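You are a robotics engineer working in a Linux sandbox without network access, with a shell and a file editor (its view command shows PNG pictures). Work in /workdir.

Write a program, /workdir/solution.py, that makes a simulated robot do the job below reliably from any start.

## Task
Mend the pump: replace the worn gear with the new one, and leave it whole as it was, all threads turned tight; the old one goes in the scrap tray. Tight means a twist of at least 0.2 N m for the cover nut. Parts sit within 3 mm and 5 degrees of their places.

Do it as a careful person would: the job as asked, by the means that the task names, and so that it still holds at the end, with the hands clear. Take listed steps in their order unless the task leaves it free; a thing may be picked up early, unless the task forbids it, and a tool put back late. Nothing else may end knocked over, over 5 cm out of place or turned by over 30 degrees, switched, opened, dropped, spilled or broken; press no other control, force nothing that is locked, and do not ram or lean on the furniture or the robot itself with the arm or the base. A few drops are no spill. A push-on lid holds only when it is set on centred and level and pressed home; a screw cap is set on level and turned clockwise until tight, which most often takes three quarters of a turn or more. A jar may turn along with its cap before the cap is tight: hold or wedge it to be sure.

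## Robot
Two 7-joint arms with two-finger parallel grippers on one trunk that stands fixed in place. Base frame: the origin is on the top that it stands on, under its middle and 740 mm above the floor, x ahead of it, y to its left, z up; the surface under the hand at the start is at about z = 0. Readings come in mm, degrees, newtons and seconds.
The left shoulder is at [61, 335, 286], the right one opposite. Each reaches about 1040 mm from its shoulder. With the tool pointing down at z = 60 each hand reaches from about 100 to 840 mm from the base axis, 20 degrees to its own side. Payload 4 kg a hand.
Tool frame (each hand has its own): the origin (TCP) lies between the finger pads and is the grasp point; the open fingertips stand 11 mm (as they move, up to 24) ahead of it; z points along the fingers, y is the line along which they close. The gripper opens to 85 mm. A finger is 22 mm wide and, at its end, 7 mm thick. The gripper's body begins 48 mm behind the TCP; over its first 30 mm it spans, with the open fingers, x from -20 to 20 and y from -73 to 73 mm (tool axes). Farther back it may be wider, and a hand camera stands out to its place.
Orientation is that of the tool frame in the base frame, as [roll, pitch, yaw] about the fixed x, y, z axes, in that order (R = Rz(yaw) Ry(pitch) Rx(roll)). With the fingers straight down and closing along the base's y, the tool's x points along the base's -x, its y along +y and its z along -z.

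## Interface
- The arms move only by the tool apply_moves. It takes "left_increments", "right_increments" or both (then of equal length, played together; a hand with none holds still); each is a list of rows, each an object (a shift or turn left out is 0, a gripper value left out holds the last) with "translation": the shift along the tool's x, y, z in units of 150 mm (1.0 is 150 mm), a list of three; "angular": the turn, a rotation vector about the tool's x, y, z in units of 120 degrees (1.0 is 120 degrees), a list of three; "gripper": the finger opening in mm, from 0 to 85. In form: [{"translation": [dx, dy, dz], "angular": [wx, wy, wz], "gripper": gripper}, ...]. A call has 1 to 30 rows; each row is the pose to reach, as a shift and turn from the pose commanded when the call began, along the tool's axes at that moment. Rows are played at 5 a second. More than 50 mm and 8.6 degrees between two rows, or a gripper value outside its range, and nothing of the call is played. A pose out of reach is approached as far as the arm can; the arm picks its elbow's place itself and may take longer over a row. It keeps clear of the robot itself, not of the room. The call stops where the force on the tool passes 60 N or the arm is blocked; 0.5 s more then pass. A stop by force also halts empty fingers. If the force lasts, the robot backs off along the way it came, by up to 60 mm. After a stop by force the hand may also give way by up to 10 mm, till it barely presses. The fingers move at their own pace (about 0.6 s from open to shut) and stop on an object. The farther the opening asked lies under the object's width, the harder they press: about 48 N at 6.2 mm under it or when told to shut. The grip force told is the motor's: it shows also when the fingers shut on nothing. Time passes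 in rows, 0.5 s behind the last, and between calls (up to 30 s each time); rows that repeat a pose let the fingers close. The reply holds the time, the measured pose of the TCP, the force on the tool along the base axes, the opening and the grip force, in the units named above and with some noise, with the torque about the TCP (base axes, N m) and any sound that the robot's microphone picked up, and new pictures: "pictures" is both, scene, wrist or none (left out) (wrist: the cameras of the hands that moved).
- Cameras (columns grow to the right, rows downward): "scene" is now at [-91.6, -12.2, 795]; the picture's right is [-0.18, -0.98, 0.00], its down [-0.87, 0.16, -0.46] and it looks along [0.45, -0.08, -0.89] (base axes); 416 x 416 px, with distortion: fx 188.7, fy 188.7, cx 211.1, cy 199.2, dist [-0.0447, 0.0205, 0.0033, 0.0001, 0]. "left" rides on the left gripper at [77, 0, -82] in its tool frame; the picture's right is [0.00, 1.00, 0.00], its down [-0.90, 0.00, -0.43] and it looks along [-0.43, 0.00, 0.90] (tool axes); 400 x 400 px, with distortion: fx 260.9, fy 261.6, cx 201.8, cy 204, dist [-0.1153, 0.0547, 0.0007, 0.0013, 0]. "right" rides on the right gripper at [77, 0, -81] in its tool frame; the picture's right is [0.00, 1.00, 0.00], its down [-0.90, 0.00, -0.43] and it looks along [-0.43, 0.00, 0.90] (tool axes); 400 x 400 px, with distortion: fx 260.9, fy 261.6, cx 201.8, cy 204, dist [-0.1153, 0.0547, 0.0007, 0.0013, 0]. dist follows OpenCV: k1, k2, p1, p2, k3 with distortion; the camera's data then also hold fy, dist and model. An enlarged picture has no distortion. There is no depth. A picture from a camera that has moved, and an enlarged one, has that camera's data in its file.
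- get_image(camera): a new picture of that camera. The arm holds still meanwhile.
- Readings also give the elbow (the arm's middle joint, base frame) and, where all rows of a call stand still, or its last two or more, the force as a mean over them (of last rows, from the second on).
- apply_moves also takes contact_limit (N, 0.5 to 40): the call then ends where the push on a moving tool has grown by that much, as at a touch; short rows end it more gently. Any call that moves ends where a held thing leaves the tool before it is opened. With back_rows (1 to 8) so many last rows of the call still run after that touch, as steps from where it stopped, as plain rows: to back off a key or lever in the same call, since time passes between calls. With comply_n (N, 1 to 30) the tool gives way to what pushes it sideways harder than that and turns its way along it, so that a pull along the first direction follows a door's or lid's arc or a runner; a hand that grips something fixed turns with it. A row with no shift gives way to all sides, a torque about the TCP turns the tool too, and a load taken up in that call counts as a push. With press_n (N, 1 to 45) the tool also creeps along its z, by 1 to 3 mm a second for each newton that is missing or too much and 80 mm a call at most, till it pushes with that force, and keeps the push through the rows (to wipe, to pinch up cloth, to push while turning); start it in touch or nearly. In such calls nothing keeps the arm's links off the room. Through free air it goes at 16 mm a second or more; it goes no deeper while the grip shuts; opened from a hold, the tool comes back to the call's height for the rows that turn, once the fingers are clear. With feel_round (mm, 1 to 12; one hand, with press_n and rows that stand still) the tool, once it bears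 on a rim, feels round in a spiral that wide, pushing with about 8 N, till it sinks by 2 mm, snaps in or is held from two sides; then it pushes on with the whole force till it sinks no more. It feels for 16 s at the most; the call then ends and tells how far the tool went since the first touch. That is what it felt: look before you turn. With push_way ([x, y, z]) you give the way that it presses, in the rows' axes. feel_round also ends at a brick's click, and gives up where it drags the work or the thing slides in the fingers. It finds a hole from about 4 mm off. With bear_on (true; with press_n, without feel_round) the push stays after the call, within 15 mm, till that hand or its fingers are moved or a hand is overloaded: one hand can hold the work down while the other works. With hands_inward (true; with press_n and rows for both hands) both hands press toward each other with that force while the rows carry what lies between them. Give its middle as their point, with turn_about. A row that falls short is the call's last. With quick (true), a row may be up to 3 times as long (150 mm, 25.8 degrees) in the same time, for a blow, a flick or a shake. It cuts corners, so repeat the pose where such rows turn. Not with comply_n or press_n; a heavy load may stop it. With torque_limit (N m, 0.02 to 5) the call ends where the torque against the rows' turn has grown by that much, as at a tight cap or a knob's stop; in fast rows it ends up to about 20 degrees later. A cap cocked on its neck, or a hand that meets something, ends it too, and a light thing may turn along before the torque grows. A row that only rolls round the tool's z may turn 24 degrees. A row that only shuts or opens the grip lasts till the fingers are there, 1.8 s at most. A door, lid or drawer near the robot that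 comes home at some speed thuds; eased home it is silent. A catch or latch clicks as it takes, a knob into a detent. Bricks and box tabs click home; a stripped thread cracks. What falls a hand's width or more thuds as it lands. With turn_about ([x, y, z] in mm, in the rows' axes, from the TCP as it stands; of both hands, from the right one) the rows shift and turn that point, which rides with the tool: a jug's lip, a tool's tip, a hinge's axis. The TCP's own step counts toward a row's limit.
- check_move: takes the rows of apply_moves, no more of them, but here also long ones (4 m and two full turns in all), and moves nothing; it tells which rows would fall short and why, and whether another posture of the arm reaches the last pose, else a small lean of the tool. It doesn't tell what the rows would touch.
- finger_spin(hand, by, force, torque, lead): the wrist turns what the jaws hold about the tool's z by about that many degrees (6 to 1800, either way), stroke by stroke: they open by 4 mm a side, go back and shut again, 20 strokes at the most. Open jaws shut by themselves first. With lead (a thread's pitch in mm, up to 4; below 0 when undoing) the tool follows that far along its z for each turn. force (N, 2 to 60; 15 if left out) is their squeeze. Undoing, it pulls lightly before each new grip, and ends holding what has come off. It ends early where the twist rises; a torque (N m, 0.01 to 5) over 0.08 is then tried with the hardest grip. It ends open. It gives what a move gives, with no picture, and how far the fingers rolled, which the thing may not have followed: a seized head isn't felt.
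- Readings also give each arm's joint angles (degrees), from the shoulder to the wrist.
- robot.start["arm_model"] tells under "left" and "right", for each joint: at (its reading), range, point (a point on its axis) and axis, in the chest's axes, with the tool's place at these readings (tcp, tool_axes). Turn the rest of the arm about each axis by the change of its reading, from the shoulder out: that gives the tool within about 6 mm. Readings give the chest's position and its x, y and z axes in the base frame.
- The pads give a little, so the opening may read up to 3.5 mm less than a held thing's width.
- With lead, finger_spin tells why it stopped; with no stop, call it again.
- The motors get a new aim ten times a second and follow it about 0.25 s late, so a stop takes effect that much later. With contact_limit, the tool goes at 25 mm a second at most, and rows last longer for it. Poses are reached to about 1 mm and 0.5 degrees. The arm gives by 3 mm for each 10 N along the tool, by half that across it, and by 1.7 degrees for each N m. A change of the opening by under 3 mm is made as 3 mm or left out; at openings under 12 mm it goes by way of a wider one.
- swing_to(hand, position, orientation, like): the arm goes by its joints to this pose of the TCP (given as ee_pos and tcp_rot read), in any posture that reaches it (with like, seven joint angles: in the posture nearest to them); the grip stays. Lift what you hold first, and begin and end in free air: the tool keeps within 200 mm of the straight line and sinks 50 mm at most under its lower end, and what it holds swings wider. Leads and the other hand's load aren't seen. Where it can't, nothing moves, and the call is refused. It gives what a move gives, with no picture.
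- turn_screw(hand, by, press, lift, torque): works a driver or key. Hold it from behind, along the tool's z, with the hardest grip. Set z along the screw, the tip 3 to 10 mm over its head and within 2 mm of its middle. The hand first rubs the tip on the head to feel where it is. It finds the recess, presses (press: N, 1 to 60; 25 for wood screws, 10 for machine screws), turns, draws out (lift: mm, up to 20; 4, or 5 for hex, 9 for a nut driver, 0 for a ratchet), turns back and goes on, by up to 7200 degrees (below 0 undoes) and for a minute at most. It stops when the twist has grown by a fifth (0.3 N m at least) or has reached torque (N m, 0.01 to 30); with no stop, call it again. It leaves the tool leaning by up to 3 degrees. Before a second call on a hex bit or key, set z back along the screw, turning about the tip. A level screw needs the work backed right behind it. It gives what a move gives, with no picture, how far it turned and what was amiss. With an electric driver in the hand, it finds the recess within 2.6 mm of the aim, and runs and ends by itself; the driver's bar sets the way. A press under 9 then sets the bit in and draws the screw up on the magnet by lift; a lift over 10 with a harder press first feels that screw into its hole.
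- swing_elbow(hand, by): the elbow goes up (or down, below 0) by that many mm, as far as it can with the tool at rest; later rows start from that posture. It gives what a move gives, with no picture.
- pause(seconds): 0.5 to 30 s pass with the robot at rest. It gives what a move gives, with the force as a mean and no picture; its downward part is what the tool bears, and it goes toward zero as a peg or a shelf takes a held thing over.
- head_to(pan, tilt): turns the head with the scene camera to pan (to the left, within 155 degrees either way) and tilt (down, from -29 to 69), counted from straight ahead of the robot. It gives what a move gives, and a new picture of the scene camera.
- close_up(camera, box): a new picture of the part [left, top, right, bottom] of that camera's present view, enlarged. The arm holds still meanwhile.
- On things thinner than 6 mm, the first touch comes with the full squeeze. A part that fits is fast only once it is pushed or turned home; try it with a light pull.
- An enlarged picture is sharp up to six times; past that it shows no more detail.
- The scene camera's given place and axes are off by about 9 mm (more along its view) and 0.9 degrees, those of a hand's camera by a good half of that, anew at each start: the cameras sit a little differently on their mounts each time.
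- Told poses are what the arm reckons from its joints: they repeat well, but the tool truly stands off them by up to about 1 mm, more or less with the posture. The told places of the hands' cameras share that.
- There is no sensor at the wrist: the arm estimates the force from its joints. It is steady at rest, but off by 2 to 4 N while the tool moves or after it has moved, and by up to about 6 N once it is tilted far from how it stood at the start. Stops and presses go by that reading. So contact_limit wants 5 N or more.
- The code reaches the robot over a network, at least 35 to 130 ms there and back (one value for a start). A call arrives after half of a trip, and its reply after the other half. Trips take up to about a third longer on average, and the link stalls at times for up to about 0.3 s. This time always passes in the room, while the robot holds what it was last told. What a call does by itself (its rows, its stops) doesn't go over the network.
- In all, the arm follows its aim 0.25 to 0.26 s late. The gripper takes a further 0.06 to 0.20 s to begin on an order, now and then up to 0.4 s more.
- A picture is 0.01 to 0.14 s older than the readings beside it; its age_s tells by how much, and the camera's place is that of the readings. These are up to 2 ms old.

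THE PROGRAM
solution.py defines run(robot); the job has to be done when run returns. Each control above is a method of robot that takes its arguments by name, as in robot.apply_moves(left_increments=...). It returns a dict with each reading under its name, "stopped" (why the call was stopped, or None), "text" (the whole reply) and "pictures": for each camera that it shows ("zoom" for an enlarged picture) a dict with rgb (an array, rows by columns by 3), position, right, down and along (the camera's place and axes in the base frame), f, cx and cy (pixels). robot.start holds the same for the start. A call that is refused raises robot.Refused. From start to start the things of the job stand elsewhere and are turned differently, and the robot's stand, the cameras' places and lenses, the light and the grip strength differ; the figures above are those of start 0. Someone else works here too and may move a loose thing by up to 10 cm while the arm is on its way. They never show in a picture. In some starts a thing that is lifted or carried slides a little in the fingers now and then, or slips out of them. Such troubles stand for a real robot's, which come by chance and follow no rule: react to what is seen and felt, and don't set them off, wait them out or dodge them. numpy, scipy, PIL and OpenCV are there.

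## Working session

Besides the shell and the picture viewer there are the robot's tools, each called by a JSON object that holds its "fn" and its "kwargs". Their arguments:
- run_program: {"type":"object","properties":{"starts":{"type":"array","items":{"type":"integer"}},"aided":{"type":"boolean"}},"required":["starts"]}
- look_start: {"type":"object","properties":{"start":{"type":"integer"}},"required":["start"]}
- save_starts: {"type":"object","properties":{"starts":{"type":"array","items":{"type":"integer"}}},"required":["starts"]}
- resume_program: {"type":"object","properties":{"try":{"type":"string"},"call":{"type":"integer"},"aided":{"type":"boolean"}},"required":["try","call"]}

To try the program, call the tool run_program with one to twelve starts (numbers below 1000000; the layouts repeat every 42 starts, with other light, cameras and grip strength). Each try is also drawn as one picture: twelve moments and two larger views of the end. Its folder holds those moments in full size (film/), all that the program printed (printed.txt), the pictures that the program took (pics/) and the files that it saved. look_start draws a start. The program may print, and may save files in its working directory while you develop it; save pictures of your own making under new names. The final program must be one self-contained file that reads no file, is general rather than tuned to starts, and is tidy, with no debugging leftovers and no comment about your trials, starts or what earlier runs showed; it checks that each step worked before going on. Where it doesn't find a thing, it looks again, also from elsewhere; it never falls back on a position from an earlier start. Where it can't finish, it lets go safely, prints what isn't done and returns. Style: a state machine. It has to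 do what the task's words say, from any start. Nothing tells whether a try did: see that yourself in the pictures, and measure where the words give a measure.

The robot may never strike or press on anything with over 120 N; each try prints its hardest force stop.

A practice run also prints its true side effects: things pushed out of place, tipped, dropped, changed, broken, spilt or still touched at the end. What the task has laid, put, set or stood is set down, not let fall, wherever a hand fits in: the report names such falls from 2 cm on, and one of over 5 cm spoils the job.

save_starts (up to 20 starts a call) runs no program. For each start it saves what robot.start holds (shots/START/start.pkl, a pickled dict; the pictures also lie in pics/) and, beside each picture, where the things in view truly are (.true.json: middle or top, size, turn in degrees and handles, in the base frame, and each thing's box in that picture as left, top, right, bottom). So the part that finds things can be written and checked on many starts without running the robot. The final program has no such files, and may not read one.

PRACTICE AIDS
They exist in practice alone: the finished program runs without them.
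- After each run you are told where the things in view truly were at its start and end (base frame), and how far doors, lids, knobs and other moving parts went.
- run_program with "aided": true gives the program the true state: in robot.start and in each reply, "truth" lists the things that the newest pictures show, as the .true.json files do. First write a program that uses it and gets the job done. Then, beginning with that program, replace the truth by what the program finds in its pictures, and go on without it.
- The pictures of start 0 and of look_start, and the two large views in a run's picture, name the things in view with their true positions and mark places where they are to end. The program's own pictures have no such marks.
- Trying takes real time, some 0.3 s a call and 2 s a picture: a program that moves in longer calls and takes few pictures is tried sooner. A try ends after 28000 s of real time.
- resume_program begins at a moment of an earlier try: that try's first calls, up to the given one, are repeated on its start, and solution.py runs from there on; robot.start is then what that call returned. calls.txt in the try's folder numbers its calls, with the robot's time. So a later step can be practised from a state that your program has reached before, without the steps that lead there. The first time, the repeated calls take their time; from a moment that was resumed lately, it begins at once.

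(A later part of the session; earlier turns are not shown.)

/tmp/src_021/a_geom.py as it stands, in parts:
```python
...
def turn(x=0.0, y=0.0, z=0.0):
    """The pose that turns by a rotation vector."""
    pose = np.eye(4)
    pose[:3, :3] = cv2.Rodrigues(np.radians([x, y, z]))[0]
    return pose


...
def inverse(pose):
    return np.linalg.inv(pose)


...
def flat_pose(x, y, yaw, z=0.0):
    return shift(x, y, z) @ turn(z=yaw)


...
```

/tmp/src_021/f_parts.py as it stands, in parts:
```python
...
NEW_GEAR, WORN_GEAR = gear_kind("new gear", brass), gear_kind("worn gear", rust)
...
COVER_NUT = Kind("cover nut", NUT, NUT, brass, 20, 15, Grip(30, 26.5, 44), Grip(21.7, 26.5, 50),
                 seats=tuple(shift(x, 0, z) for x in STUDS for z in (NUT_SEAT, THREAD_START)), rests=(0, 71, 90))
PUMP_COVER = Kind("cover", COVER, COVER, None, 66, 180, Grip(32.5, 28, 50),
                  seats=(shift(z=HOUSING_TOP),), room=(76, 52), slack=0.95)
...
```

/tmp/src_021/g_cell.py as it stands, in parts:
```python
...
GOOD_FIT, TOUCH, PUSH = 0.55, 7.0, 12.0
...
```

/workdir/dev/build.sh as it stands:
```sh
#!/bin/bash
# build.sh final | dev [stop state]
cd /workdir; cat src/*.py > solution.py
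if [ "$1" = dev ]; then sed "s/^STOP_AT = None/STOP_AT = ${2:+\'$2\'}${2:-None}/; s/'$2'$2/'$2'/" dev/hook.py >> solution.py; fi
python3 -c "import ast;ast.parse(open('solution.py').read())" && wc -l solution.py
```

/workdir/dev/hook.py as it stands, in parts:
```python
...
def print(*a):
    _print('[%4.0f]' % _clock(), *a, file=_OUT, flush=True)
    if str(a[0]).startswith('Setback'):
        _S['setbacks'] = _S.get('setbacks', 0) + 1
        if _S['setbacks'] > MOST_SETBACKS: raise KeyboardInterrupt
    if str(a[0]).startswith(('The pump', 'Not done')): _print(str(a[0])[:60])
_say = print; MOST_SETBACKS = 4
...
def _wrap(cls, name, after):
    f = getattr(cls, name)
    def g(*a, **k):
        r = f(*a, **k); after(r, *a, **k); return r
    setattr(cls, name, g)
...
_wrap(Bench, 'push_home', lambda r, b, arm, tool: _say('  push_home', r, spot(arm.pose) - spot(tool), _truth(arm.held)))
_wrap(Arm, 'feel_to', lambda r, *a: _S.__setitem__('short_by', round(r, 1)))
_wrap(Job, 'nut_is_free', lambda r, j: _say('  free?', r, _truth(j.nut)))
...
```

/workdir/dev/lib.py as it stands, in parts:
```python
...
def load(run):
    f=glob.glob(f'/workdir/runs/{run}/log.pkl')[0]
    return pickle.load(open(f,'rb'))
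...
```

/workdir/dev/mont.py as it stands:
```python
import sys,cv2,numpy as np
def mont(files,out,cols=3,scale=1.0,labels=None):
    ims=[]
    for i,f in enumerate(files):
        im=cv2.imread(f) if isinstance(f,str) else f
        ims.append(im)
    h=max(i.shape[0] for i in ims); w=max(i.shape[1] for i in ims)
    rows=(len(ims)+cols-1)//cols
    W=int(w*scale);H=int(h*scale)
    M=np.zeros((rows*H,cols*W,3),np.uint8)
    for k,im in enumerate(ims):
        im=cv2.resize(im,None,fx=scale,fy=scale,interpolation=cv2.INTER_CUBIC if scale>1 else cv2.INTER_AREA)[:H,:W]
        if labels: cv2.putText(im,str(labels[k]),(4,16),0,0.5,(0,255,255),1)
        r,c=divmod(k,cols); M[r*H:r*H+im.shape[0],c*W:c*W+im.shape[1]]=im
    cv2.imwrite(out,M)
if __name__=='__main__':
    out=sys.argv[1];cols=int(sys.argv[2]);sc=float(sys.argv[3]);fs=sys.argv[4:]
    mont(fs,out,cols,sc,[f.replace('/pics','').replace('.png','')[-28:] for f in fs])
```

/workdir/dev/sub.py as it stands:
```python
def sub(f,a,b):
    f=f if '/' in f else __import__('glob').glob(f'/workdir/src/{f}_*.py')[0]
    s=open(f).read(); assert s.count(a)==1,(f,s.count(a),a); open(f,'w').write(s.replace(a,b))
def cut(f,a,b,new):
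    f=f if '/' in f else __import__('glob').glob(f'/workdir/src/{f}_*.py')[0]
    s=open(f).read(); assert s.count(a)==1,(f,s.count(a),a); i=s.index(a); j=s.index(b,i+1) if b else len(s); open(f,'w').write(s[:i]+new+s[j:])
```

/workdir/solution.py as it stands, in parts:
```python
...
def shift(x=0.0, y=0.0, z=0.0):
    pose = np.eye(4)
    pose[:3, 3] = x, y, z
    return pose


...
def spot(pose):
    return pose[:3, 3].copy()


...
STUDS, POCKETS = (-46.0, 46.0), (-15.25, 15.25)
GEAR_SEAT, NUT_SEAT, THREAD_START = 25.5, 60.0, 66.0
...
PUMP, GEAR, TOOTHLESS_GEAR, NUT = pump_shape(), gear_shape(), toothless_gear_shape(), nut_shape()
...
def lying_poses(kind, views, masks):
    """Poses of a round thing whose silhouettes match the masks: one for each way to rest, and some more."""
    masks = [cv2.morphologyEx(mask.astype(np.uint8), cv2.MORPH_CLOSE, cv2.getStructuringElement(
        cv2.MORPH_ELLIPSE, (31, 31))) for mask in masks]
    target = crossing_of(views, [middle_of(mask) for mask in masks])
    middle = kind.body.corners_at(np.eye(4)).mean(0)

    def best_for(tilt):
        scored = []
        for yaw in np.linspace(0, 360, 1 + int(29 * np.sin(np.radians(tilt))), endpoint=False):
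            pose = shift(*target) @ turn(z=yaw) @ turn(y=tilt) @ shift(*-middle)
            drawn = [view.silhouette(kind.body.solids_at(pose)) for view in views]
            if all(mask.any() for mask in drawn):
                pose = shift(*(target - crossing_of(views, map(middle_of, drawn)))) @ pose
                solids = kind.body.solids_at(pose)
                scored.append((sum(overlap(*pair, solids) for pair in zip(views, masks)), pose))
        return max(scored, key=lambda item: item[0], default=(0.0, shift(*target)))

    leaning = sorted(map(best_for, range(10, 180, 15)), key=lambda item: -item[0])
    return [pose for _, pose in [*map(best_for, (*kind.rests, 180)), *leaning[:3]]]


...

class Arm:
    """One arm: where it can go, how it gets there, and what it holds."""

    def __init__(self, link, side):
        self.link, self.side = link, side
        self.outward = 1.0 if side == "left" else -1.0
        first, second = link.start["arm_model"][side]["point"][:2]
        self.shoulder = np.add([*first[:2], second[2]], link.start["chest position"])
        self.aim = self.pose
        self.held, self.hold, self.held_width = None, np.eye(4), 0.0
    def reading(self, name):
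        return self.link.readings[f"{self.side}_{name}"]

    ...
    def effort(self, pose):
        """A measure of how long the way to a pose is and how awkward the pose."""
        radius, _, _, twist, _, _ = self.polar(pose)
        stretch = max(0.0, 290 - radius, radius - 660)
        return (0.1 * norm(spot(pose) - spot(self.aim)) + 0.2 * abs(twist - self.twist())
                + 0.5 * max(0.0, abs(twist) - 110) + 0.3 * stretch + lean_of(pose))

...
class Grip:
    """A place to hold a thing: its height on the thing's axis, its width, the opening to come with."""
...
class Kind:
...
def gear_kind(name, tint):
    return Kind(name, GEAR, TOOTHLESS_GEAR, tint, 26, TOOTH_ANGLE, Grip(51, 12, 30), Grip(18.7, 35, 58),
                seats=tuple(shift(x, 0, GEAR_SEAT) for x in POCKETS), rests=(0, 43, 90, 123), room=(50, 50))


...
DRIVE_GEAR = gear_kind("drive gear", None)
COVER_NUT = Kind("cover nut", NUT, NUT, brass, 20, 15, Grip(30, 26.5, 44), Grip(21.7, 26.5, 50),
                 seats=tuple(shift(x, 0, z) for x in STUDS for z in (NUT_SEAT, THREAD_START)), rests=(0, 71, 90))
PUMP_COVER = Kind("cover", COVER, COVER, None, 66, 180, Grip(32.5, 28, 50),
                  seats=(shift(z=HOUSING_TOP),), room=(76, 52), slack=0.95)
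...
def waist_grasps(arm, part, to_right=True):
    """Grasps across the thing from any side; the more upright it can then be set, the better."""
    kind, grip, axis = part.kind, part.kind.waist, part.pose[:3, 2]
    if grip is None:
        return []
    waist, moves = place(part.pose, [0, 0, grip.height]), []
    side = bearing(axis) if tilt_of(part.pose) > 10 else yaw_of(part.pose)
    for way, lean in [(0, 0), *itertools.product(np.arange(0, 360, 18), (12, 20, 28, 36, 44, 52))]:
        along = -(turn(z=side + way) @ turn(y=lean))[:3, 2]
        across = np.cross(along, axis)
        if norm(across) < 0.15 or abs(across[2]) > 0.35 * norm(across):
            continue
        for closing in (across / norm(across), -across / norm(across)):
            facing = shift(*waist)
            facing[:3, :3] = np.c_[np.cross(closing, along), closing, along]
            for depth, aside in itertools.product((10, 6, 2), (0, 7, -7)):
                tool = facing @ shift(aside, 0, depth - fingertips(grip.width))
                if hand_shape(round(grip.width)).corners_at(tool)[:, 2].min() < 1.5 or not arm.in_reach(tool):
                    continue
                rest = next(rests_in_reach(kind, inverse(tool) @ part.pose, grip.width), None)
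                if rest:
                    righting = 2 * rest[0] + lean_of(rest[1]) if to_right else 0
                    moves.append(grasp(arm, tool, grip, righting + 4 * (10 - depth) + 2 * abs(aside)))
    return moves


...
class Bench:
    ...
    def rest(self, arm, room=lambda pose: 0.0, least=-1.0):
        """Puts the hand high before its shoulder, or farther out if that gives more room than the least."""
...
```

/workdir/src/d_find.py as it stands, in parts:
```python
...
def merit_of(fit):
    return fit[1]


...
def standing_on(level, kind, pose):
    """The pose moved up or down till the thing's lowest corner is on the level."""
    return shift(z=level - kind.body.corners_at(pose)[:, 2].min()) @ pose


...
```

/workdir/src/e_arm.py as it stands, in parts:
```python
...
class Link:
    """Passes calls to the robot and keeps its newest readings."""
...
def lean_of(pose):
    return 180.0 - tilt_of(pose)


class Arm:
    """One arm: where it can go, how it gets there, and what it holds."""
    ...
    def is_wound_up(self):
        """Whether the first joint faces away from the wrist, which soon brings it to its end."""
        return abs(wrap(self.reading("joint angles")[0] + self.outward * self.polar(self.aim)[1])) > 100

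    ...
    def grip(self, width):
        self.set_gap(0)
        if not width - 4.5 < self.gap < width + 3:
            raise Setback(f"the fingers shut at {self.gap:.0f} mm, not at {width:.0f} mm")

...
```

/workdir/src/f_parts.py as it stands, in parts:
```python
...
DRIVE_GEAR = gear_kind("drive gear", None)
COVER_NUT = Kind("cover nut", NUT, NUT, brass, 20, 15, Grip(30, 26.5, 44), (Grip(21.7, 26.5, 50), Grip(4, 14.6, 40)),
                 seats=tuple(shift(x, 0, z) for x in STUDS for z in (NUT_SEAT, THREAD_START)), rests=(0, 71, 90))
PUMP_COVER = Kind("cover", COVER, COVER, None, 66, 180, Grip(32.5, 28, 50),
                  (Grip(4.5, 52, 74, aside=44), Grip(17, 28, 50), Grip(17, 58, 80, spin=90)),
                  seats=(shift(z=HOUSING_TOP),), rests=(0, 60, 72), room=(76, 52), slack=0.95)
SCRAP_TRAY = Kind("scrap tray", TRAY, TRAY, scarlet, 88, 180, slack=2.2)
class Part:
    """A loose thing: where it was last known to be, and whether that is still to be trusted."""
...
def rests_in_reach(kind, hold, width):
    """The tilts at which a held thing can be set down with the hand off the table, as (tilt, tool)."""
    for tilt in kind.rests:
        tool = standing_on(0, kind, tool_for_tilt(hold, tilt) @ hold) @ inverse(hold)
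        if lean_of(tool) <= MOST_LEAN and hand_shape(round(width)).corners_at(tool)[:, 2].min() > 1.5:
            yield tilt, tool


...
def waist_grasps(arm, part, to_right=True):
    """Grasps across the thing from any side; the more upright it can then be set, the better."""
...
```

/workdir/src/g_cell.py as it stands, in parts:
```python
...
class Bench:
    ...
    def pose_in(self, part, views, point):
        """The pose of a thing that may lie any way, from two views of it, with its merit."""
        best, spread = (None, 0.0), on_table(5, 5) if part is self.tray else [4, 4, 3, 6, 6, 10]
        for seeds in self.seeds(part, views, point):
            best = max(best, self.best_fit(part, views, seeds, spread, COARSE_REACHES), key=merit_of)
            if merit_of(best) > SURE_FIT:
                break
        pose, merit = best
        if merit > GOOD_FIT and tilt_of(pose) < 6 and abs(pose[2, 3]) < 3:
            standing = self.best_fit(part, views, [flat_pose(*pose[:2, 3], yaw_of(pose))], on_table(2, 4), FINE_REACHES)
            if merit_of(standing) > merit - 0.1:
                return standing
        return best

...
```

```bash
cd /workdir; python3 - <<'E'
exec(open('dev/sub.py').read())
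sub('g','if merit_of(standing) > merit - 0.1:','if merit_of(standing) > max(GOOD_FIT, merit - 0.2):')
E
cat > dev/t19.py <<'E'
exec(open('/workdir/dev/lib.py').read())
import time
class R:
    start=pickle.load(open('/workdir/shots/24/start.pkl','rb'))
link=Link(R); arm=Arm(link,'right')
for kind,tilts in((COVER_NUT,(0,71,90,180)),(NEW_GEAR,(0,43,90,124,180)),(PUMP_COVER,(0,9,45,90,135,180))):
  for tilt in tilts:
    for yaw in (0,60,120,200):
        p=Part(kind); p.pose=standing_on(0,kind,flat_pose(380,-60,yaw)@(turn(x=tilt) if kind is PUMP_COVER else turn(y=tilt)))
        t=time.time(); ms=waist_grasps(arm,p); t=time.time()-t
        if not ms: print(kind.name,tilt,yaw,'none %.1fs'%t); continue
        m=min(ms,key=lambda m:m.cost); hold=inverse(m.touch)@p.pose
        print(kind.name,tilt,yaw,len(ms),'w',m.grip.width,'lean %.0f'%lean_of(m.touch),'cost %.0f'%m.cost,[(t,round(lean_of(x))) for t,x in rests_in_reach(kind,hold,m.grip.width)],'%.1fs'%t)
E
python3 dev/t19.py
```

```text
cover nut 0 0 2011 w 26.5 lean 0 cost 44 [(0, 0)] 2.1s
cover nut 0 60 2025 w 26.5 lean 0 cost 43 [(0, 0)] 2.1s
cover nut 0 120 1980 w 26.5 lean 0 cost 45 [(0, 0)] 2.0s
cover nut 0 200 2028 w 26.5 lean 0 cost 44 [(0, 0)] 2.1s
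cover nut 71 0 274 w 26.5 lean 28 cost 140 [(0, 43), (71, 28), (90, 47)] 0.3s
cover nut 71 60 181 w 26.5 lean 12 cost 134 [(0, 59), (71, 12)] 0.3s
cover nut 71 120 302 w 26.5 lean 12 cost 124 [(0, 59), (71, 12)] 0.4s
cover nut 71 200 178 w 26.5 lean 12 cost 128 [(0, 59), (71, 12)] 0.2s
cover nut 90 0 317 w 26.5 lean 44 cost 160 [(0, 46), (71, 25), (90, 44)] 0.5s
cover nut 90 60 210 w 26.5 lean 44 cost 168 [(0, 46), (71, 25), (90, 44)] 0.4s
cover nut 90 120 342 w 26.5 lean 44 cost 160 [(0, 46), (71, 25), (90, 44)] 0.5s
cover nut 90 200 216 w 26.5 lean 40 cost 191 [(0, 54), (71, 17), (90, 36)] 0.3s
cover nut 180 0 170 w 14.6 lean 60 cost 329 [(90, 30)] 1.6s
cover nut 180 60 175 w 14.6 lean 52 cost 328 [(90, 38)] 1.7s
cover nut 180 120 168 w 14.6 lean 52 cost 329 [(90, 38)] 1.6s
cover nut 180 200 176 w 14.6 lean 60 cost 328 [(90, 30)] 1.7s
new gear 0 0 1879 w 35 lean 0 cost 44 [(0, 0), (43, 43)] 1.9s
new gear 0 60 1887 w 35 lean 0 cost 43 [(0, 0)] 1.7s
new gear 0 120 1847 w 35 lean 0 cost 45 [(0, 0), (43, 43)] 1.8s
new gear 0 200 1890 w 35 lean 0 cost 44 [(0, 0)] 1.7s
new gear 43 0 439 w 35 lean 0 cost 95 [(0, 43), (43, 0), (90, 47)] 0.5s
new gear 43 60 319 w 35 lean 0 cost 105 [(0, 43), (43, 0), (90, 47)] 0.4s
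new gear 43 120 514 w 35 lean 0 cost 93 [(0, 43), (43, 0), (90, 47)] 0.6s
new gear 43 200 268 w 35 lean 20 cost 99 [(0, 23), (43, 20)] 0.3s
new gear 90 0 334 w 35 lean 44 cost 146 [(0, 46), (43, 3), (90, 44)] 0.3s
new gear 90 60 219 w 35 lean 36 cost 154 [(0, 54), (43, 11), (90, 36)] 0.3s
new gear 90 120 370 w 35 lean 36 cost 146 [(0, 54), (43, 11), (90, 36)] 0.4s
new gear 90 200 213 w 35 lean 47 cost 180 [(0, 46), (43, 3), (90, 44)] 0.3s
new gear 124 0 483 w 35 lean 36 cost 223 [(43, 45), (90, 2), (123, 35)] 0.6s
new gear 124 60 279 w 35 lean 20 cost 230 [(43, 61), (90, 14), (123, 19)] 0.4s
new gear 124 120 506 w 35 lean 20 cost 221 [(43, 61), (90, 14), (123, 19)] 0.6s
new gear 124 200 308 w 35 lean 20 cost 223 [(43, 61), (90, 14), (123, 19)] 0.4s
new gear 180 0 1788 w 35 lean 60 cost 313 [(90, 30), (123, 3)] 2.6s
new gear 180 60 1805 w 35 lean 52 cost 313 [(90, 38), (123, 5)] 2.5s
new gear 180 120 1757 w 35 lean 44 cost 313 [(90, 46), (123, 13)] 2.6s
new gear 180 200 1801 w 35 lean 60 cost 313 [(90, 30), (123, 3)] 2.8s
cover 0 0 372 w 28 lean 0 cost 68 [(0, 0), (60, 60)] 0.5s
cover 0 60 297 w 58 lean 0 cost 59 [(0, 0), (60, 60)] 0.4s
cover 0 120 262 w 28 lean 0 cost 65 [(0, 0), (60, 60)] 0.4s
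cover 0 200 301 w 58 lean 0 cost 67 [(0, 0)] 0.5s
cover 9 0 326 w 28 lean 9 cost 78 [(0, 0), (60, 60)] 0.5s
cover 9 60 322 w 58 lean 0 cost 68 [(0, 9), (60, 51)] 0.5s
cover 9 120 240 w 28 lean 9 cost 73 [(0, 0), (60, 60)] 0.5s
cover 9 200 326 w 58 lean 0 cost 76 [(0, 9), (60, 51)] 0.5s
cover 45 0 196 w 58 lean 44 cost 108 [(0, 1), (60, 59)] 0.3s
cover 45 60 196 w 58 lean 36 cost 109 [(0, 9), (60, 51)] 0.3s
cover 45 120 66 w 58 lean 36 cost 127 [(0, 9), (60, 51)] 0.1s
cover 45 200 196 w 58 lean 36 cost 117 [(0, 9), (60, 51)] 0.3s
cover 90 0 74 w 58 lean 60 cost 165 [(0, 30), (60, 30), (72, 42)] 0.2s
cover 90 60 74 w 58 lean 36 cost 168 [(0, 54), (60, 6), (72, 18)] 0.2s
cover 90 120 30 w 58 lean 36 cost 186 [(0, 54), (60, 6), (72, 18)] 0.1s
cover 90 200 74 w 58 lean 36 cost 177 [(0, 54), (60, 6), (72, 18)] 0.2s
cover 135 0 none 0.1s
cover 135 60 none 0.1s
cover 135 120 none 0.1s
cover 135 200 none 0.1s
cover 180 0 40 w 52 lean 52 cost 307 [(72, 56)] 0.4s
cover 180 60 2 w 52 lean 52 cost 330 [(72, 56)] 0.3s
cover 180 120 46 w 52 lean 60 cost 284 [(60, 60), (72, 48)] 0.4s
cover 180 200 2 w 52 lean 52 cost 337 [(72, 56)] 0.3s
```

```bash
cd /workdir; python3 - <<'E'
exec(open('dev/sub.py').read())
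sub('f','rests=(0, 43, 90, 123), room','rests=(0, 43, 90, 123, 180), room')
sub('f','''COVER_NUT = Kind("cover nut", NUT, NUT, brass, 20, 15, Grip(30, 26.5, 44), (Grip(21.7, 26.5, 50), Grip(4, 14.6, 40)),
                 seats=tuple(shift(x, 0, z) for x in STUDS for z in (NUT_SEAT, THREAD_START)), rests=(0, 71, 90))''',
'''COVER_NUT = Kind("cover nut", NUT, NUT, brass, 20, 15, Grip(30, 26.5, 44),
                 (Grip(21.7, 26.5, 50), Grip(4, 14.6, 40)), rests=(0, 71, 90, 180),
                 seats=tuple(shift(x, 0, z) for x in STUDS for z in (NUT_SEAT, THREAD_START)))''')
sub('f','rests=(0, 60, 72), room','rests=(0, 60, 72, 180), room')
sub('d','[*map(best_for, (*kind.rests, 180)), *leaning[:3]]','[*map(best_for, kind.rests), *leaning[:3]]')
sub('e','''class Arm:
''','''def strain_of(pose):
    """The cost of the hand's lean."""
    return lean_of(pose) + 3 * max(0.0, lean_of(pose) - 48)


class Arm:
''')
sub('e','+ 0.3 * stretch + lean_of(pose))','+ 0.3 * stretch + strain_of(pose))')
sub('f','righting = 2 * rest[0] + lean_of(rest[1])','righting = 2 * rest[0] + strain_of(rest[1])')
sub('dev/hook.py',"_wrap(Arm, 'feel_to',","""_wrap(Arm, 'unwind', lambda r, a: _say('  UNWIND', a.side, a.reading('joint angles'), spot(a.pose)))
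def _wound(r, a, *x, **k):
    w = a.is_wound_up()
    if w != _S.get(('w', a.side), False): _S['w', a.side] = w; _say('  wound', a.side, w, a.reading('joint angles'))
_wrap(Arm, 'travel', _wound)
_wrap(Arm, 'feel_to',""")
E
python3 dev/t19.py | grep -v " 0 [0-9]* [0-9]* w" | awk 'NR%2'; dev/build.sh dev; cat dev/drops.py >> solution.py; python3 dev/fake.py 38 2>&1 | tail -5; tail -5 /tmp/log.txt
```

```text
cover nut 71 0 274 w 26.5 lean 28 cost 140 [(0, 43), (71, 28), (90, 47)] 0.3s
cover nut 71 120 302 w 26.5 lean 28 cost 140 [(0, 43), (71, 28), (90, 47)] 0.3s
cover nut 90 0 317 w 26.5 lean 44 cost 160 [(0, 46), (71, 25), (90, 44)] 0.5s
cover nut 90 120 342 w 26.5 lean 44 cost 160 [(0, 46), (71, 25), (90, 44)] 0.5s
cover nut 180 0 1613 w 14.6 lean 52 cost 341 [(90, 38), (180, 52)] 2.6s
cover nut 180 120 1603 w 14.6 lean 52 cost 341 [(90, 38), (180, 52)] 2.9s
new gear 43 0 439 w 35 lean 0 cost 95 [(0, 43), (43, 0), (90, 47)] 0.6s
new gear 43 120 514 w 35 lean 0 cost 93 [(0, 43), (43, 0), (90, 47)] 0.6s
new gear 90 0 334 w 35 lean 44 cost 146 [(0, 46), (43, 3), (90, 44)] 0.4s
new gear 90 120 370 w 35 lean 44 cost 147 [(0, 46), (43, 3), (90, 44)] 0.5s
new gear 124 0 493 w 35 lean 36 cost 223 [(43, 45), (90, 2), (123, 35)] 0.6s
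new gear 124 120 516 w 35 lean 36 cost 223 [(43, 45), (90, 2), (123, 35)] 0.7s
new gear 180 0 2066 w 35 lean 44 cost 314 [(90, 46), (123, 13), (180, 44)] 2.9s
new gear 180 120 2032 w 35 lean 44 cost 313 [(90, 46), (123, 13), (180, 44)] 2.8s
cover 9 0 326 w 28 lean 9 cost 78 [(0, 0), (60, 60)] 0.6s
cover 9 120 240 w 28 lean 9 cost 73 [(0, 0), (60, 60)] 0.5s
cover 45 0 196 w 58 lean 44 cost 108 [(0, 1), (60, 59)] 0.3s
cover 45 120 66 w 58 lean 36 cost 127 [(0, 9), (60, 51)] 0.2s
cover 90 0 74 w 58 lean 44 cost 167 [(0, 46), (60, 14), (72, 26)] 0.2s
cover 90 120 30 w 58 lean 44 cost 187 [(0, 46), (60, 14), (72, 26)] 0.1s
cover 135 0 none 0.1s
cover 135 120 none 0.1s
cover 180 0 434 w 52 lean 52 cost 343 [(72, 56), (180, 52)] 0.6s
cover 180 120 440 w 52 lean 52 cost 332 [(72, 56), (180, 52)] 0.6s
2182 solution.py
right 10 [ 490. -111.  241.] [180.   0.  54.]
right 17 [495. -44. 282.] [180.   0. -66.]
right 4 [495. -44. 400.] [180.   0. -66.]
Not done:
('measure_pump', 0) setbacks 12
tail: cannot open '/tmp/log.txt' for reading: No such file or directory
```

{"fn": "run_program", "kwargs": {"starts": [16,24,25,28,34,35,38,9,33,36,37,23], "aided": true}}

```text
start 16: the program ran to its end; ended at 824 s after 524 calls; force stops 0; side effects: none; picture: runs/022_start16/film.png
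truly, at the start (base frame, mm): new gear middle [212.0, 255.0, 22.0], turned -129.0 degrees; pump cover middle [213.0, 90.0, 62.0], turned -90.0 degrees; cover nut middle [213.0, 136.0, 73.0], turned -90.0 degrees; cover nut middle [213.0, 44.0, 73.0], turned -90.0 degrees; scrap tray top [203.0, -250.0, 4.0], turned -90.0 degrees; leaflet middle [564.0, 138.0, 133.0], turned -103.0 degrees
truly, at the end (base frame, mm): drive gear middle [213.0, 105.0, 47.0], turned -92.0 degrees; new gear middle [213.0, 75.0, 47.0], turned -142.0 degrees; pump cover middle [72.0, 87.0, 11.0], turned -145.0 degrees; cover nut middle [318.0, 45.0, 14.0], turned 62.0 degrees; cover nut middle [333.0, 120.0, 14.0], turned 90.0 degrees; worn gear middle [206.0, -241.0, 23.0], turned -107.0 degrees; scrap tray top [203.0, -250.0, 4.0], turned -90.0 degrees; leaflet middle [564.0, 138.0, 133.0], turned -103.0 degrees; gear holder middle [178.0, 420.0, 9.0], turned -90.0 degrees
Not done:
('fit_cover', 0) setbacks 15

start 24: the program ran to its end; ended at 607 s after 449 calls; force stops 0; side effects: none; picture: runs/022_start24/film.png
truly, at the start (base frame, mm): new gear middle [237.0, 387.0, 22.0], turned -59.0 degrees; pump cover middle [213.0, -10.0, 62.0], turned -90.0 degrees; cover nut middle [213.0, 36.0, 73.0], turned -90.0 degrees; cover nut middle [213.0, -56.0, 73.0], turned -90.0 degrees; scrap tray top [203.0, -350.0, 4.0], turned -90.0 degrees; leaflet middle [560.0, 87.0, 133.0], turned -88.0 degrees; gear holder middle [178.0, 320.0, 9.0], turned -90.0 degrees; scrap tray middle [203.0, -350.0, 15.0], turned -90.0 degrees
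truly, at the end (base frame, mm): pump cover middle [213.0, -10.0, 62.0], turned -90.0 degrees; cover nut middle [213.0, 36.0, 79.0], turned -56.0 degrees; cover nut middle [213.0, -56.0, 79.0], turned 102.0 degrees; worn gear middle [211.0, -348.0, 23.0], turned -85.0 degrees; scrap tray top [203.0, -350.0, 4.0], turned -90.0 degrees; scrap tray middle [203.0, -350.0, 15.0], turned -90.0 degrees; leaflet middle [560.0, 87.0, 133.0], turned -88.0 degrees; long roller middle [-27.0, -270.0, 23.0], turned -98.0 degrees
The pump is mended.
('inspect', 0) setbacks 6

start 25: the program ran to its end; ended at 599 s after 455 calls; force stops 0; side effects: none; picture: runs/022_start25/film.png
truly, at the start (base frame, mm): new gear middle [96.0, 185.0, 22.0], turned -136.0 degrees; pump cover middle [263.0, 140.0, 62.0], turned -90.0 degrees; cover nut middle [263.0, 186.0, 73.0], turned -90.0 degrees; cover nut middle [263.0, 94.0, 73.0], turned -90.0 degrees; scrap tray top [253.0, -200.0, 4.0], turned -90.0 degrees; leaflet middle [625.0, 263.0, 133.0], turned -83.0 degrees; gear holder middle [228.0, 470.0, 9.0], turned -90.0 degrees; scrap tray middle [253.0, -200.0, 15.0], turned -90.0 degrees
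truly, at the end (base frame, mm): pump cover middle [263.0, 140.0, 62.0], turned -90.0 degrees; cover nut middle [263.0, 186.0, 79.0], turned -68.0 degrees; cover nut middle [263.0, 94.0, 79.0], turned 103.0 degrees; worn gear middle [254.0, -199.0, 20.0], turned 98.0 degrees; scrap tray top [253.0, -200.0, 4.0], turned -90.0 degrees; leaflet middle [625.0, 263.0, 133.0], turned -83.0 degrees; scrap tray middle [253.0, -200.0, 15.0], turned -90.0 degrees; long roller middle [23.0, -120.0, 23.0], turned -98.0 degrees
The pump is mended.
('inspect', 0) setbacks 6

start 28: the program ran to its end; ended at 657 s after 491 calls; force stops 0; side effects: none; picture: runs/022_start28/film.png
truly, at the start (base frame, mm): new gear middle [303.0, 211.0, 22.0], turned -105.0 degrees; pump cover middle [213.0, 40.0, 62.0], turned -90.0 degrees; cover nut middle [213.0, 86.0, 73.0], turned -90.0 degrees; cover nut middle [213.0, -6.0, 73.0], turned -90.0 degrees; scrap tray top [203.0, -300.0, 4.0], turned -90.0 degrees; leaflet middle [568.0, 136.0, 133.0], turned -83.0 degrees; gear holder middle [178.0, 370.0, 9.0], turned -90.0 degrees; scrap tray middle [203.0, -300.0, 15.0], turned -90.0 degrees
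truly, at the end (base frame, mm): new gear middle [213.0, 24.0, 47.0], turned -36.0 degrees; pump cover middle [213.0, 39.0, 62.0], turned -90.0 degrees; cover nut middle [213.0, 86.0, 79.0], turned -159.0 degrees; cover nut middle [213.0, -6.0, 79.0], turned 100.0 degrees; worn gear middle [200.0, -304.0, 20.0], turned -105.0 degrees; scrap tray top [203.0, -300.0, 4.0], turned -90.0 degrees; leaflet middle [568.0, 136.0, 133.0], turned -83.0 degrees; scrap tray middle [203.0, -300.0, 15.0], turned -90.0 degrees; long roller middle [-27.0, -220.0, 23.0], turned -98.0 degrees
The pump is mended.
('inspect', 0) setbacks 7

start 34: the program ran to its end; ended at 692 s after 546 calls; force stops 0; side effects: none; picture: runs/022_start34/film.png
truly, at the start (base frame, mm): new gear middle [280.0, -45.0, 22.0], turned -138.0 degrees; pump cover middle [510.0, -87.0, 62.0], turned 0.0 degrees; cover nut middle [464.0, -87.0, 73.0], turned 0.0 degrees; cover nut middle [556.0, -87.0, 73.0], turned 0.0 degrees; scrap tray top [850.0, -97.0, 4.0], turned 0.0 degrees; leaflet middle [500.0, 194.0, 133.0], turned -20.0 degrees; long roller middle [770.0, -327.0, 23.0], turned -8.0 degrees; gear holder middle [180.0, -122.0, 9.0], turned 0.0 degrees
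truly, at the end (base frame, mm): new gear middle [525.0, -87.0, 47.0], turned 54.0 degrees; pump cover middle [510.0, -87.0, 62.0], turned 0.0 degrees; cover nut middle [464.0, -87.0, 79.0], turned -141.0 degrees; cover nut middle [556.0, -87.0, 79.0], turned 148.0 degrees; scrap tray top [851.0, -97.0, 4.0], turned 0.0 degrees; leaflet middle [500.0, 194.0, 133.0], turned -20.0 degrees; gear holder middle [180.0, -122.0, 9.0], turned 0.0 degrees
The pump is mended.
('inspect', 0) setbacks 8

start 35: the program ran to its end; ended at 982 s after 577 calls; force stops 0; side effects: none; picture: runs/022_start35/film.png
truly, at the start (base frame, mm): new gear middle [176.0, 265.0, 22.0], turned 98.0 degrees; pump cover middle [213.0, 90.0, 62.0], turned -90.0 degrees; cover nut middle [213.0, 136.0, 73.0], turned -90.0 degrees; cover nut middle [213.0, 44.0, 73.0], turned -90.0 degrees; scrap tray top [203.0, -250.0, 4.0], turned -90.0 degrees; leaflet middle [545.0, -32.0, 133.0], turned -79.0 degrees
truly, at the end (base frame, mm): drive gear middle [213.0, 105.0, 47.0], turned -90.0 degrees; new gear middle [213.0, 74.0, 47.0], turned 142.0 degrees; pump cover middle [9.0, 205.0, 11.0], turned 128.0 degrees; cover nut middle [323.0, 33.0, 11.0], turned 21.0 degrees; cover nut middle [295.0, 55.0, 13.0], turned -151.0 degrees; worn gear middle [219.0, -255.0, 23.0], turned -98.0 degrees; scrap tray top [203.0, -250.0, 4.0], turned -90.0 degrees; leaflet middle [545.0, -32.0, 133.0], turned -79.0 degrees; gear holder middle [178.0, 420.0, 9.0], turned -90.0 degrees
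Not done:
('fit_cover', 0) setbacks 15

start 38: the program ran to its end; ended at 572 s after 448 calls; force stops 0; side effects: none; picture: runs/022_start38/film.png
truly, at the start (base frame, mm): new gear middle [219.0, -238.0, 22.0], turned -58.0 degrees; pump cover middle [510.0, -87.0, 62.0], turned 0.0 degrees; cover nut middle [464.0, -87.0, 73.0], turned 0.0 degrees; cover nut middle [556.0, -87.0, 73.0], turned 0.0 degrees; scrap tray top [850.0, -97.0, 4.0], turned 0.0 degrees; leaflet middle [621.0, 177.0, 133.0], turned -7.0 degrees; gear holder middle [180.0, -122.0, 9.0], turned 0.0 degrees
truly, at the end (base frame, mm): pump cover middle [510.0, -87.0, 62.0], turned 0.0 degrees; cover nut middle [464.0, -87.0, 79.0], turned 67.0 degrees; cover nut middle [556.0, -87.0, 79.0], turned 53.0 degrees; scrap tray top [850.0, -97.0, 4.0], turned 0.0 degrees; leaflet middle [621.0, 177.0, 133.0], turned -7.0 degrees; gear holder middle [180.0, -122.0, 9.0], turned 0.0 degrees
The pump is mended.
('inspect', 0) setbacks 5

start 9: the program ran to its end; ended at 627 s after 477 calls; force stops 0; side effects: none; picture: runs/022_start9/film.png
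truly, at the start (base frame, mm): new gear middle [338.0, -258.0, 22.0], turned 179.0 degrees; pump cover middle [510.0, -87.0, 62.0], turned 0.0 degrees; cover nut middle [464.0, -87.0, 73.0], turned 0.0 degrees; cover nut middle [556.0, -87.0, 73.0], turned 0.0 degrees; scrap tray top [850.0, -97.0, 4.0], turned 0.0 degrees; leaflet middle [528.0, 173.0, 133.0], turned -8.0 degrees; long roller middle [770.0, -327.0, 23.0], turned -8.0 degrees
truly, at the end (base frame, mm): new gear middle [526.0, -87.0, 47.0], turned 90.0 degrees; pump cover middle [511.0, -87.0, 62.0], turned 0.0 degrees; cover nut middle [464.0, -87.0, 79.0], turned 68.0 degrees; cover nut middle [556.0, -87.0, 79.0], turned -37.0 degrees; scrap tray top [851.0, -97.0, 4.0], turned 0.0 degrees; leaflet middle [528.0, 173.0, 133.0], turned -8.0 degrees; gear holder middle [180.0, -122.0, 9.0], turned 0.0 degrees
The pump is mended.
('inspect', 0) setbacks 5

start 33: the program ran to its end; ended at 586 s after 443 calls; force stops 0; side effects: none; picture: runs/022_start33/film.png
truly, at the start (base frame, mm): new gear middle [119.0, 116.0, 22.0], turned 9.0 degrees; pump cover middle [263.0, 90.0, 62.0], turned -90.0 degrees; cover nut middle [263.0, 136.0, 73.0], turned -90.0 degrees; cover nut middle [263.0, 44.0, 73.0], turned -90.0 degrees; scrap tray top [253.0, -250.0, 4.0], turned -90.0 degrees; leaflet middle [543.0, 67.0, 133.0], turned -91.0 degrees; scrap tray middle [253.0, -250.0, 15.0], turned -90.0 degrees; gear holder middle [228.0, 420.0, 9.0], turned -90.0 degrees
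truly, at the end (base frame, mm): pump cover middle [263.0, 91.0, 62.0], turned -90.0 degrees; cover nut middle [263.0, 136.0, 79.0], turned 89.0 degrees; cover nut middle [263.0, 44.0, 79.0], turned 101.0 degrees; worn gear middle [261.0, -243.0, 23.0], turned -89.0 degrees; scrap tray top [253.0, -250.0, 4.0], turned -90.0 degrees; leaflet middle [543.0, 67.0, 133.0], turned -91.0 degrees; scrap tray middle [253.0, -250.0, 15.0], turned -90.0 degrees; long roller middle [23.0, -170.0, 23.0], turned -98.0 degrees; gear holder middle [228.0, 420.0, 9.0], turned -90.0 degrees
The pump is mended.
('inspect', 0) setbacks 5

start 36: the program ran to its end; ended at 2396 s after 1372 calls; force stops 0; side effects: none; picture: runs/022_start36/film.png
truly, at the start (base frame, mm): new gear middle [124.0, 186.0, 22.0], turned -92.0 degrees; pump cover middle [263.0, 140.0, 62.0], turned -90.0 degrees; cover nut middle [263.0, 186.0, 73.0], turned -90.0 degrees; cover nut middle [263.0, 94.0, 73.0], turned -90.0 degrees; scrap tray top [253.0, -200.0, 4.0], turned -90.0 degrees; leaflet middle [571.0, 78.0, 133.0], turned -92.0 degrees; gear holder middle [228.0, 470.0, 9.0], turned -90.0 degrees; scrap tray middle [253.0, -200.0, 15.0], turned -90.0 degrees
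truly, at the end (base frame, mm): drive gear middle [263.0, 156.0, 47.0], turned -89.0 degrees; new gear middle [262.0, 122.0, 53.0], turned 174.0 degrees; pump cover middle [206.0, 290.0, 11.0], turned 91.0 degrees; cover nut middle [392.0, 188.0, 14.0], turned -122.0 degrees; cover nut middle [369.0, 95.0, 14.0], turned 87.0 degrees; worn gear middle [251.0, -202.0, 26.0], turned -98.0 degrees; scrap tray top [253.0, -200.0, 4.0], turned -90.0 degrees; leaflet middle [571.0, 78.0, 133.0], turned -92.0 degrees
Not done:
('fit_cover', 0) setbacks 15

start 37: the program ran to its end; ended at 1455 s after 1326 calls; force stops 0; side effects: none; picture: runs/022_start37/film.png
truly, at the start (base frame, mm): new gear middle [103.0, 188.0, 22.0], turned -81.0 degrees; pump cover middle [263.0, 140.0, 62.0], turned -90.0 degrees; cover nut middle [263.0, 186.0, 73.0], turned -90.0 degrees; cover nut middle [263.0, 94.0, 73.0], turned -90.0 degrees; scrap tray top [253.0, -200.0, 4.0], turned -90.0 degrees; leaflet middle [542.0, 106.0, 133.0], turned -106.0 degrees; scrap tray middle [253.0, -200.0, 15.0], turned -90.0 degrees; gear holder middle [228.0, 470.0, 9.0], turned -90.0 degrees
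truly, at the end (base frame, mm): pump cover middle [263.0, 140.0, 62.0], turned -90.0 degrees; cover nut middle [459.0, 242.0, 13.0], turned -32.0 degrees; cover nut middle [284.0, 31.0, 11.0], turned 19.0 degrees; worn gear middle [251.0, -201.0, 23.0], turned -113.0 degrees; scrap tray top [253.0, -200.0, 4.0], turned -90.0 degrees; hose nozzle middle [303.0, -735.0, 27.0], turned -90.0 degrees; vent valve middle [303.0, -810.0, 28.0], turned -90.0 degrees; ring stand middle [221.0, -805.0, 11.0], turned -90.0 degrees; gauge head middle [303.0, -885.0, 35.0], turned -90.0 degrees; leaflet middle [545.0, 106.0, 133.0], turned -106.0 degrees
Not done:
('start_nut', 0) setbacks 19

start 23: the program ran to its end; ended at 576 s after 452 calls; force stops 0; side effects: none; picture: runs/022_start23/film.png
truly, at the start (base frame, mm): new gear middle [213.0, -205.0, 22.0], turned -73.0 degrees; pump cover middle [510.0, -87.0, 62.0], turned 0.0 degrees; cover nut middle [464.0, -87.0, 73.0], turned 0.0 degrees; cover nut middle [556.0, -87.0, 73.0], turned 0.0 degrees; scrap tray top [850.0, -97.0, 4.0], turned 0.0 degrees; leaflet middle [405.0, 248.0, 133.0], turned -16.0 degrees; gear holder middle [180.0, -122.0, 9.0], turned 0.0 degrees
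truly, at the end (base frame, mm): new gear middle [526.0, -87.0, 47.0], turned -126.0 degrees; pump cover middle [511.0, -87.0, 62.0], turned 0.0 degrees; cover nut middle [464.0, -87.0, 79.0], turned -173.0 degrees; cover nut middle [556.0, -87.0, 79.0], turned -145.0 degrees; worn gear middle [840.0, -96.0, 23.0], turned -14.0 degrees; scrap tray top [851.0, -97.0, 4.0], turned 0.0 degrees; leaflet middle [405.0, 248.0, 133.0], turned -16.0 degrees; gear holder middle [180.0, -122.0, 9.0], turned 0.0 degrees
The pump is mended.
('inspect', 0) setbacks 5
```

```bash
cd /workdir; grep -h "UNWIND\|wound" runs/022_*/log.txt | head -40; for s in 16 35; do echo "=== $s"; sed -n '/FIT_COVER/,$p' runs/022_start$s/log.txt | head -14 | cut -c1-200; done; grep -A6 "TEST DROP cover \[" runs/022_start35/log.txt | cut -c1-200
```

```text
[1865]   wound right True [-45.3, 5.9, -103.1, 134.5, 8.1, 47.2, 7.5]
[1888]   wound right False [-77.8, -3.5, -80.5, 89.9, -3.7, 90.8, 7.2]
[1897]   wound right True [-82.7, -33.5, -124.6, 85.0, -27.8, 76.3, 27.0]
[  34]   wound right True [111.7, 10.8, 118.9, 93.0, -9.6, 92.2, 17.3]
[  54]   UNWIND right [11.2, -6.4, 0.0, 106.4, 5.0, 93.8, 139.5] [ 250.4 -318.4  350.1]
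[  63]   wound right False [43.6, 29.7, 19.1, 93.2, -11.3, 59.3, -139.8]
[  39]   wound right True [119.0, -28.5, 101.7, 127.3, 36.0, 52.6, 63.5]
[  57]   UNWIND right [12.0, 23.6, 5.7, 70.5, 0.1, 100.9, 98.0] [ 459.9 -278.8  350.5]
[  64]   wound right False [62.7, 35.7, 50.7, 94.2, -29.8, 64.5, -123.3]
=== 16
[ 470] FIT_COVER 0 call 326
[ 470]   take cover None 0
[ 474]   spot cover [258.1 -91.1] view 86
[ 478]   check cover [88] 0.98 [76.7 82.3 22.5] y-155.1 t179.6 err [-0.2 -1.8  0.5] dyaw -0.1 ttilt 180
[ 484]   take cover ('right', 'lean 0 gap 52.0') 442
[ 484]   TEST DROP cover [ 76.7  82.2 122.7]
[ 487] Setback while putting the cover on: the cover left the fingers.
[ 503]   measure cover [101.8  41.8  10. ] True [91, 93] 0.79 [72.9 86.4 22.5] y-144.9 t179.2 err [-0.  -1.7  0.5] dyaw 0.1 ttilt 180
[ 503]   take cover None 0
[ 509]   spot cover [ 48.  178.9] view 94
[ 513]   check cover [96] 0.94 [73.3 87.7 22.3] y-144.9 t179.3 err [ 0.4 -0.5  0.3] dyaw 0.1 ttilt 180
[ 519] Setback while putting the cover on: the right arm fell short: out of reach.
[ 537]   measure cover [213.   88.9  60. ] False [99, 101] 0.43 [72.5 87.6 21.8] y-144.9 t179.4 err [ 0.5  0.5 -0.2] dyaw 0.1 ttilt 180
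[ 555] Setback while putting the cover on: the left arm fell short: out of reach.
=== 35
[ 461] FIT_COVER 0 call 306
[ 464]   check cover [78] 0.88 [305.4 160.3   0. ] y-88.9 t0.0 err [ 0.4 -0.7  0. ] dyaw 0.1 ttilt 0
[ 470]   take cover ('right', 'lean 0 gap 28.0') 2
[ 470]   TEST DROP cover [213.5  90.3 104. ]
[ 473] Setback while putting the cover on: the cover left the fingers.
[ 486]   measure cover [213.5  90.3  60. ] False [81, 83] 0.36 [213.5  90.  104. ] y-90.0 t0.1 
[ 508]   measure cover [ 210.  -204.4   10. ] False [85, 87] 0.42 [213.5  90.  104. ] y-90.0 t0.1 
[ 521]   measure cover [ 204.1 -204.4   10. ] False [89, 91] 0.41 [213.5  90.  104. ] y-90.0 t0.1 
[ 544]   measure cover [213.5  90.3  60. ] False [95, 97] 0.39 [213.5  90.  104. ] y-90.0 t0.1 
[ 574]   measure cover [ 212.1 -301.    10. ] False [103, 105] 0.50 [213.5  90.  104. ] y-90.0 t0.1 
[ 590]   measure cover [ 277.1 -554.5   10. ] False [107, 109] 0.49 [213.5  90.  104. ] y-90.0 t0.1 
[ 601]   measure cover [ 277.1 -554.5   10. ] False [111, 113] 0.55 [213.5  90.  104. ] y-90.0 t0.1 
[ 630]   measure cover [352. 113.  10.] True [118, 120] 0.92 [341.  103.1  21.4] y-72.3 t178.0 
[ 630]   take cover None 0
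[ 325]   TEST DROP cover [306.9 163.   64.7]
[ 328] Setback while taking the cover off: the cover left the fingers.
[ 340]   measure cover [317.9 162.8  10. ] True [34, 36] 0.84 [305.2 160.3   0. ] y-88.9 t0.0 err [ 0.2 -0.7  0. ] dyaw 0.1 ttilt 0
[ 340] LOOK_INSIDE 0 call 188
[ 344] SCRAP_WORN_GEAR 0 call 192
[ 354]   measure scrap tray [ 197.8 -245.3   15. ] True [41, 43] 1.00 [ 203.2 -251.2    0. ] y89.9 t0.0 err [ 0.2 -1.2  0. ] dyaw -0.1 ttilt 0
[ 359]   check worn gear [45] 0.90 [213.7  74.   25.5] y-72.3 t0.0 err [ 0.7 -1.   0. ] dyaw -0.3 ttilt 0
--
[ 470]   TEST DROP cover [213.5  90.3 104. ]
[ 473] Setback while putting the cover on: the cover left the fingers.
[ 486]   measure cover [213.5  90.3  60. ] False [81, 83] 0.36 [213.5  90.  104. ] y-90.0 t0.1 
[ 508]   measure cover [ 210.  -204.4   10. ] False [85, 87] 0.42 [213.5  90.  104. ] y-90.0 t0.1 
[ 521]   measure cover [ 204.1 -204.4   10. ] False [89, 91] 0.41 [213.5  90.  104. ] y-90.0 t0.1 
[ 544]   measure cover [213.5  90.3  60. ] False [95, 97] 0.39 [213.5  90.  104. ] y-90.0 t0.1 
[ 574]   measure cover [ 212.1 -301.    10. ] False [103, 105] 0.50 [213.5  90.  104. ] y-90.0 t0.1 
```

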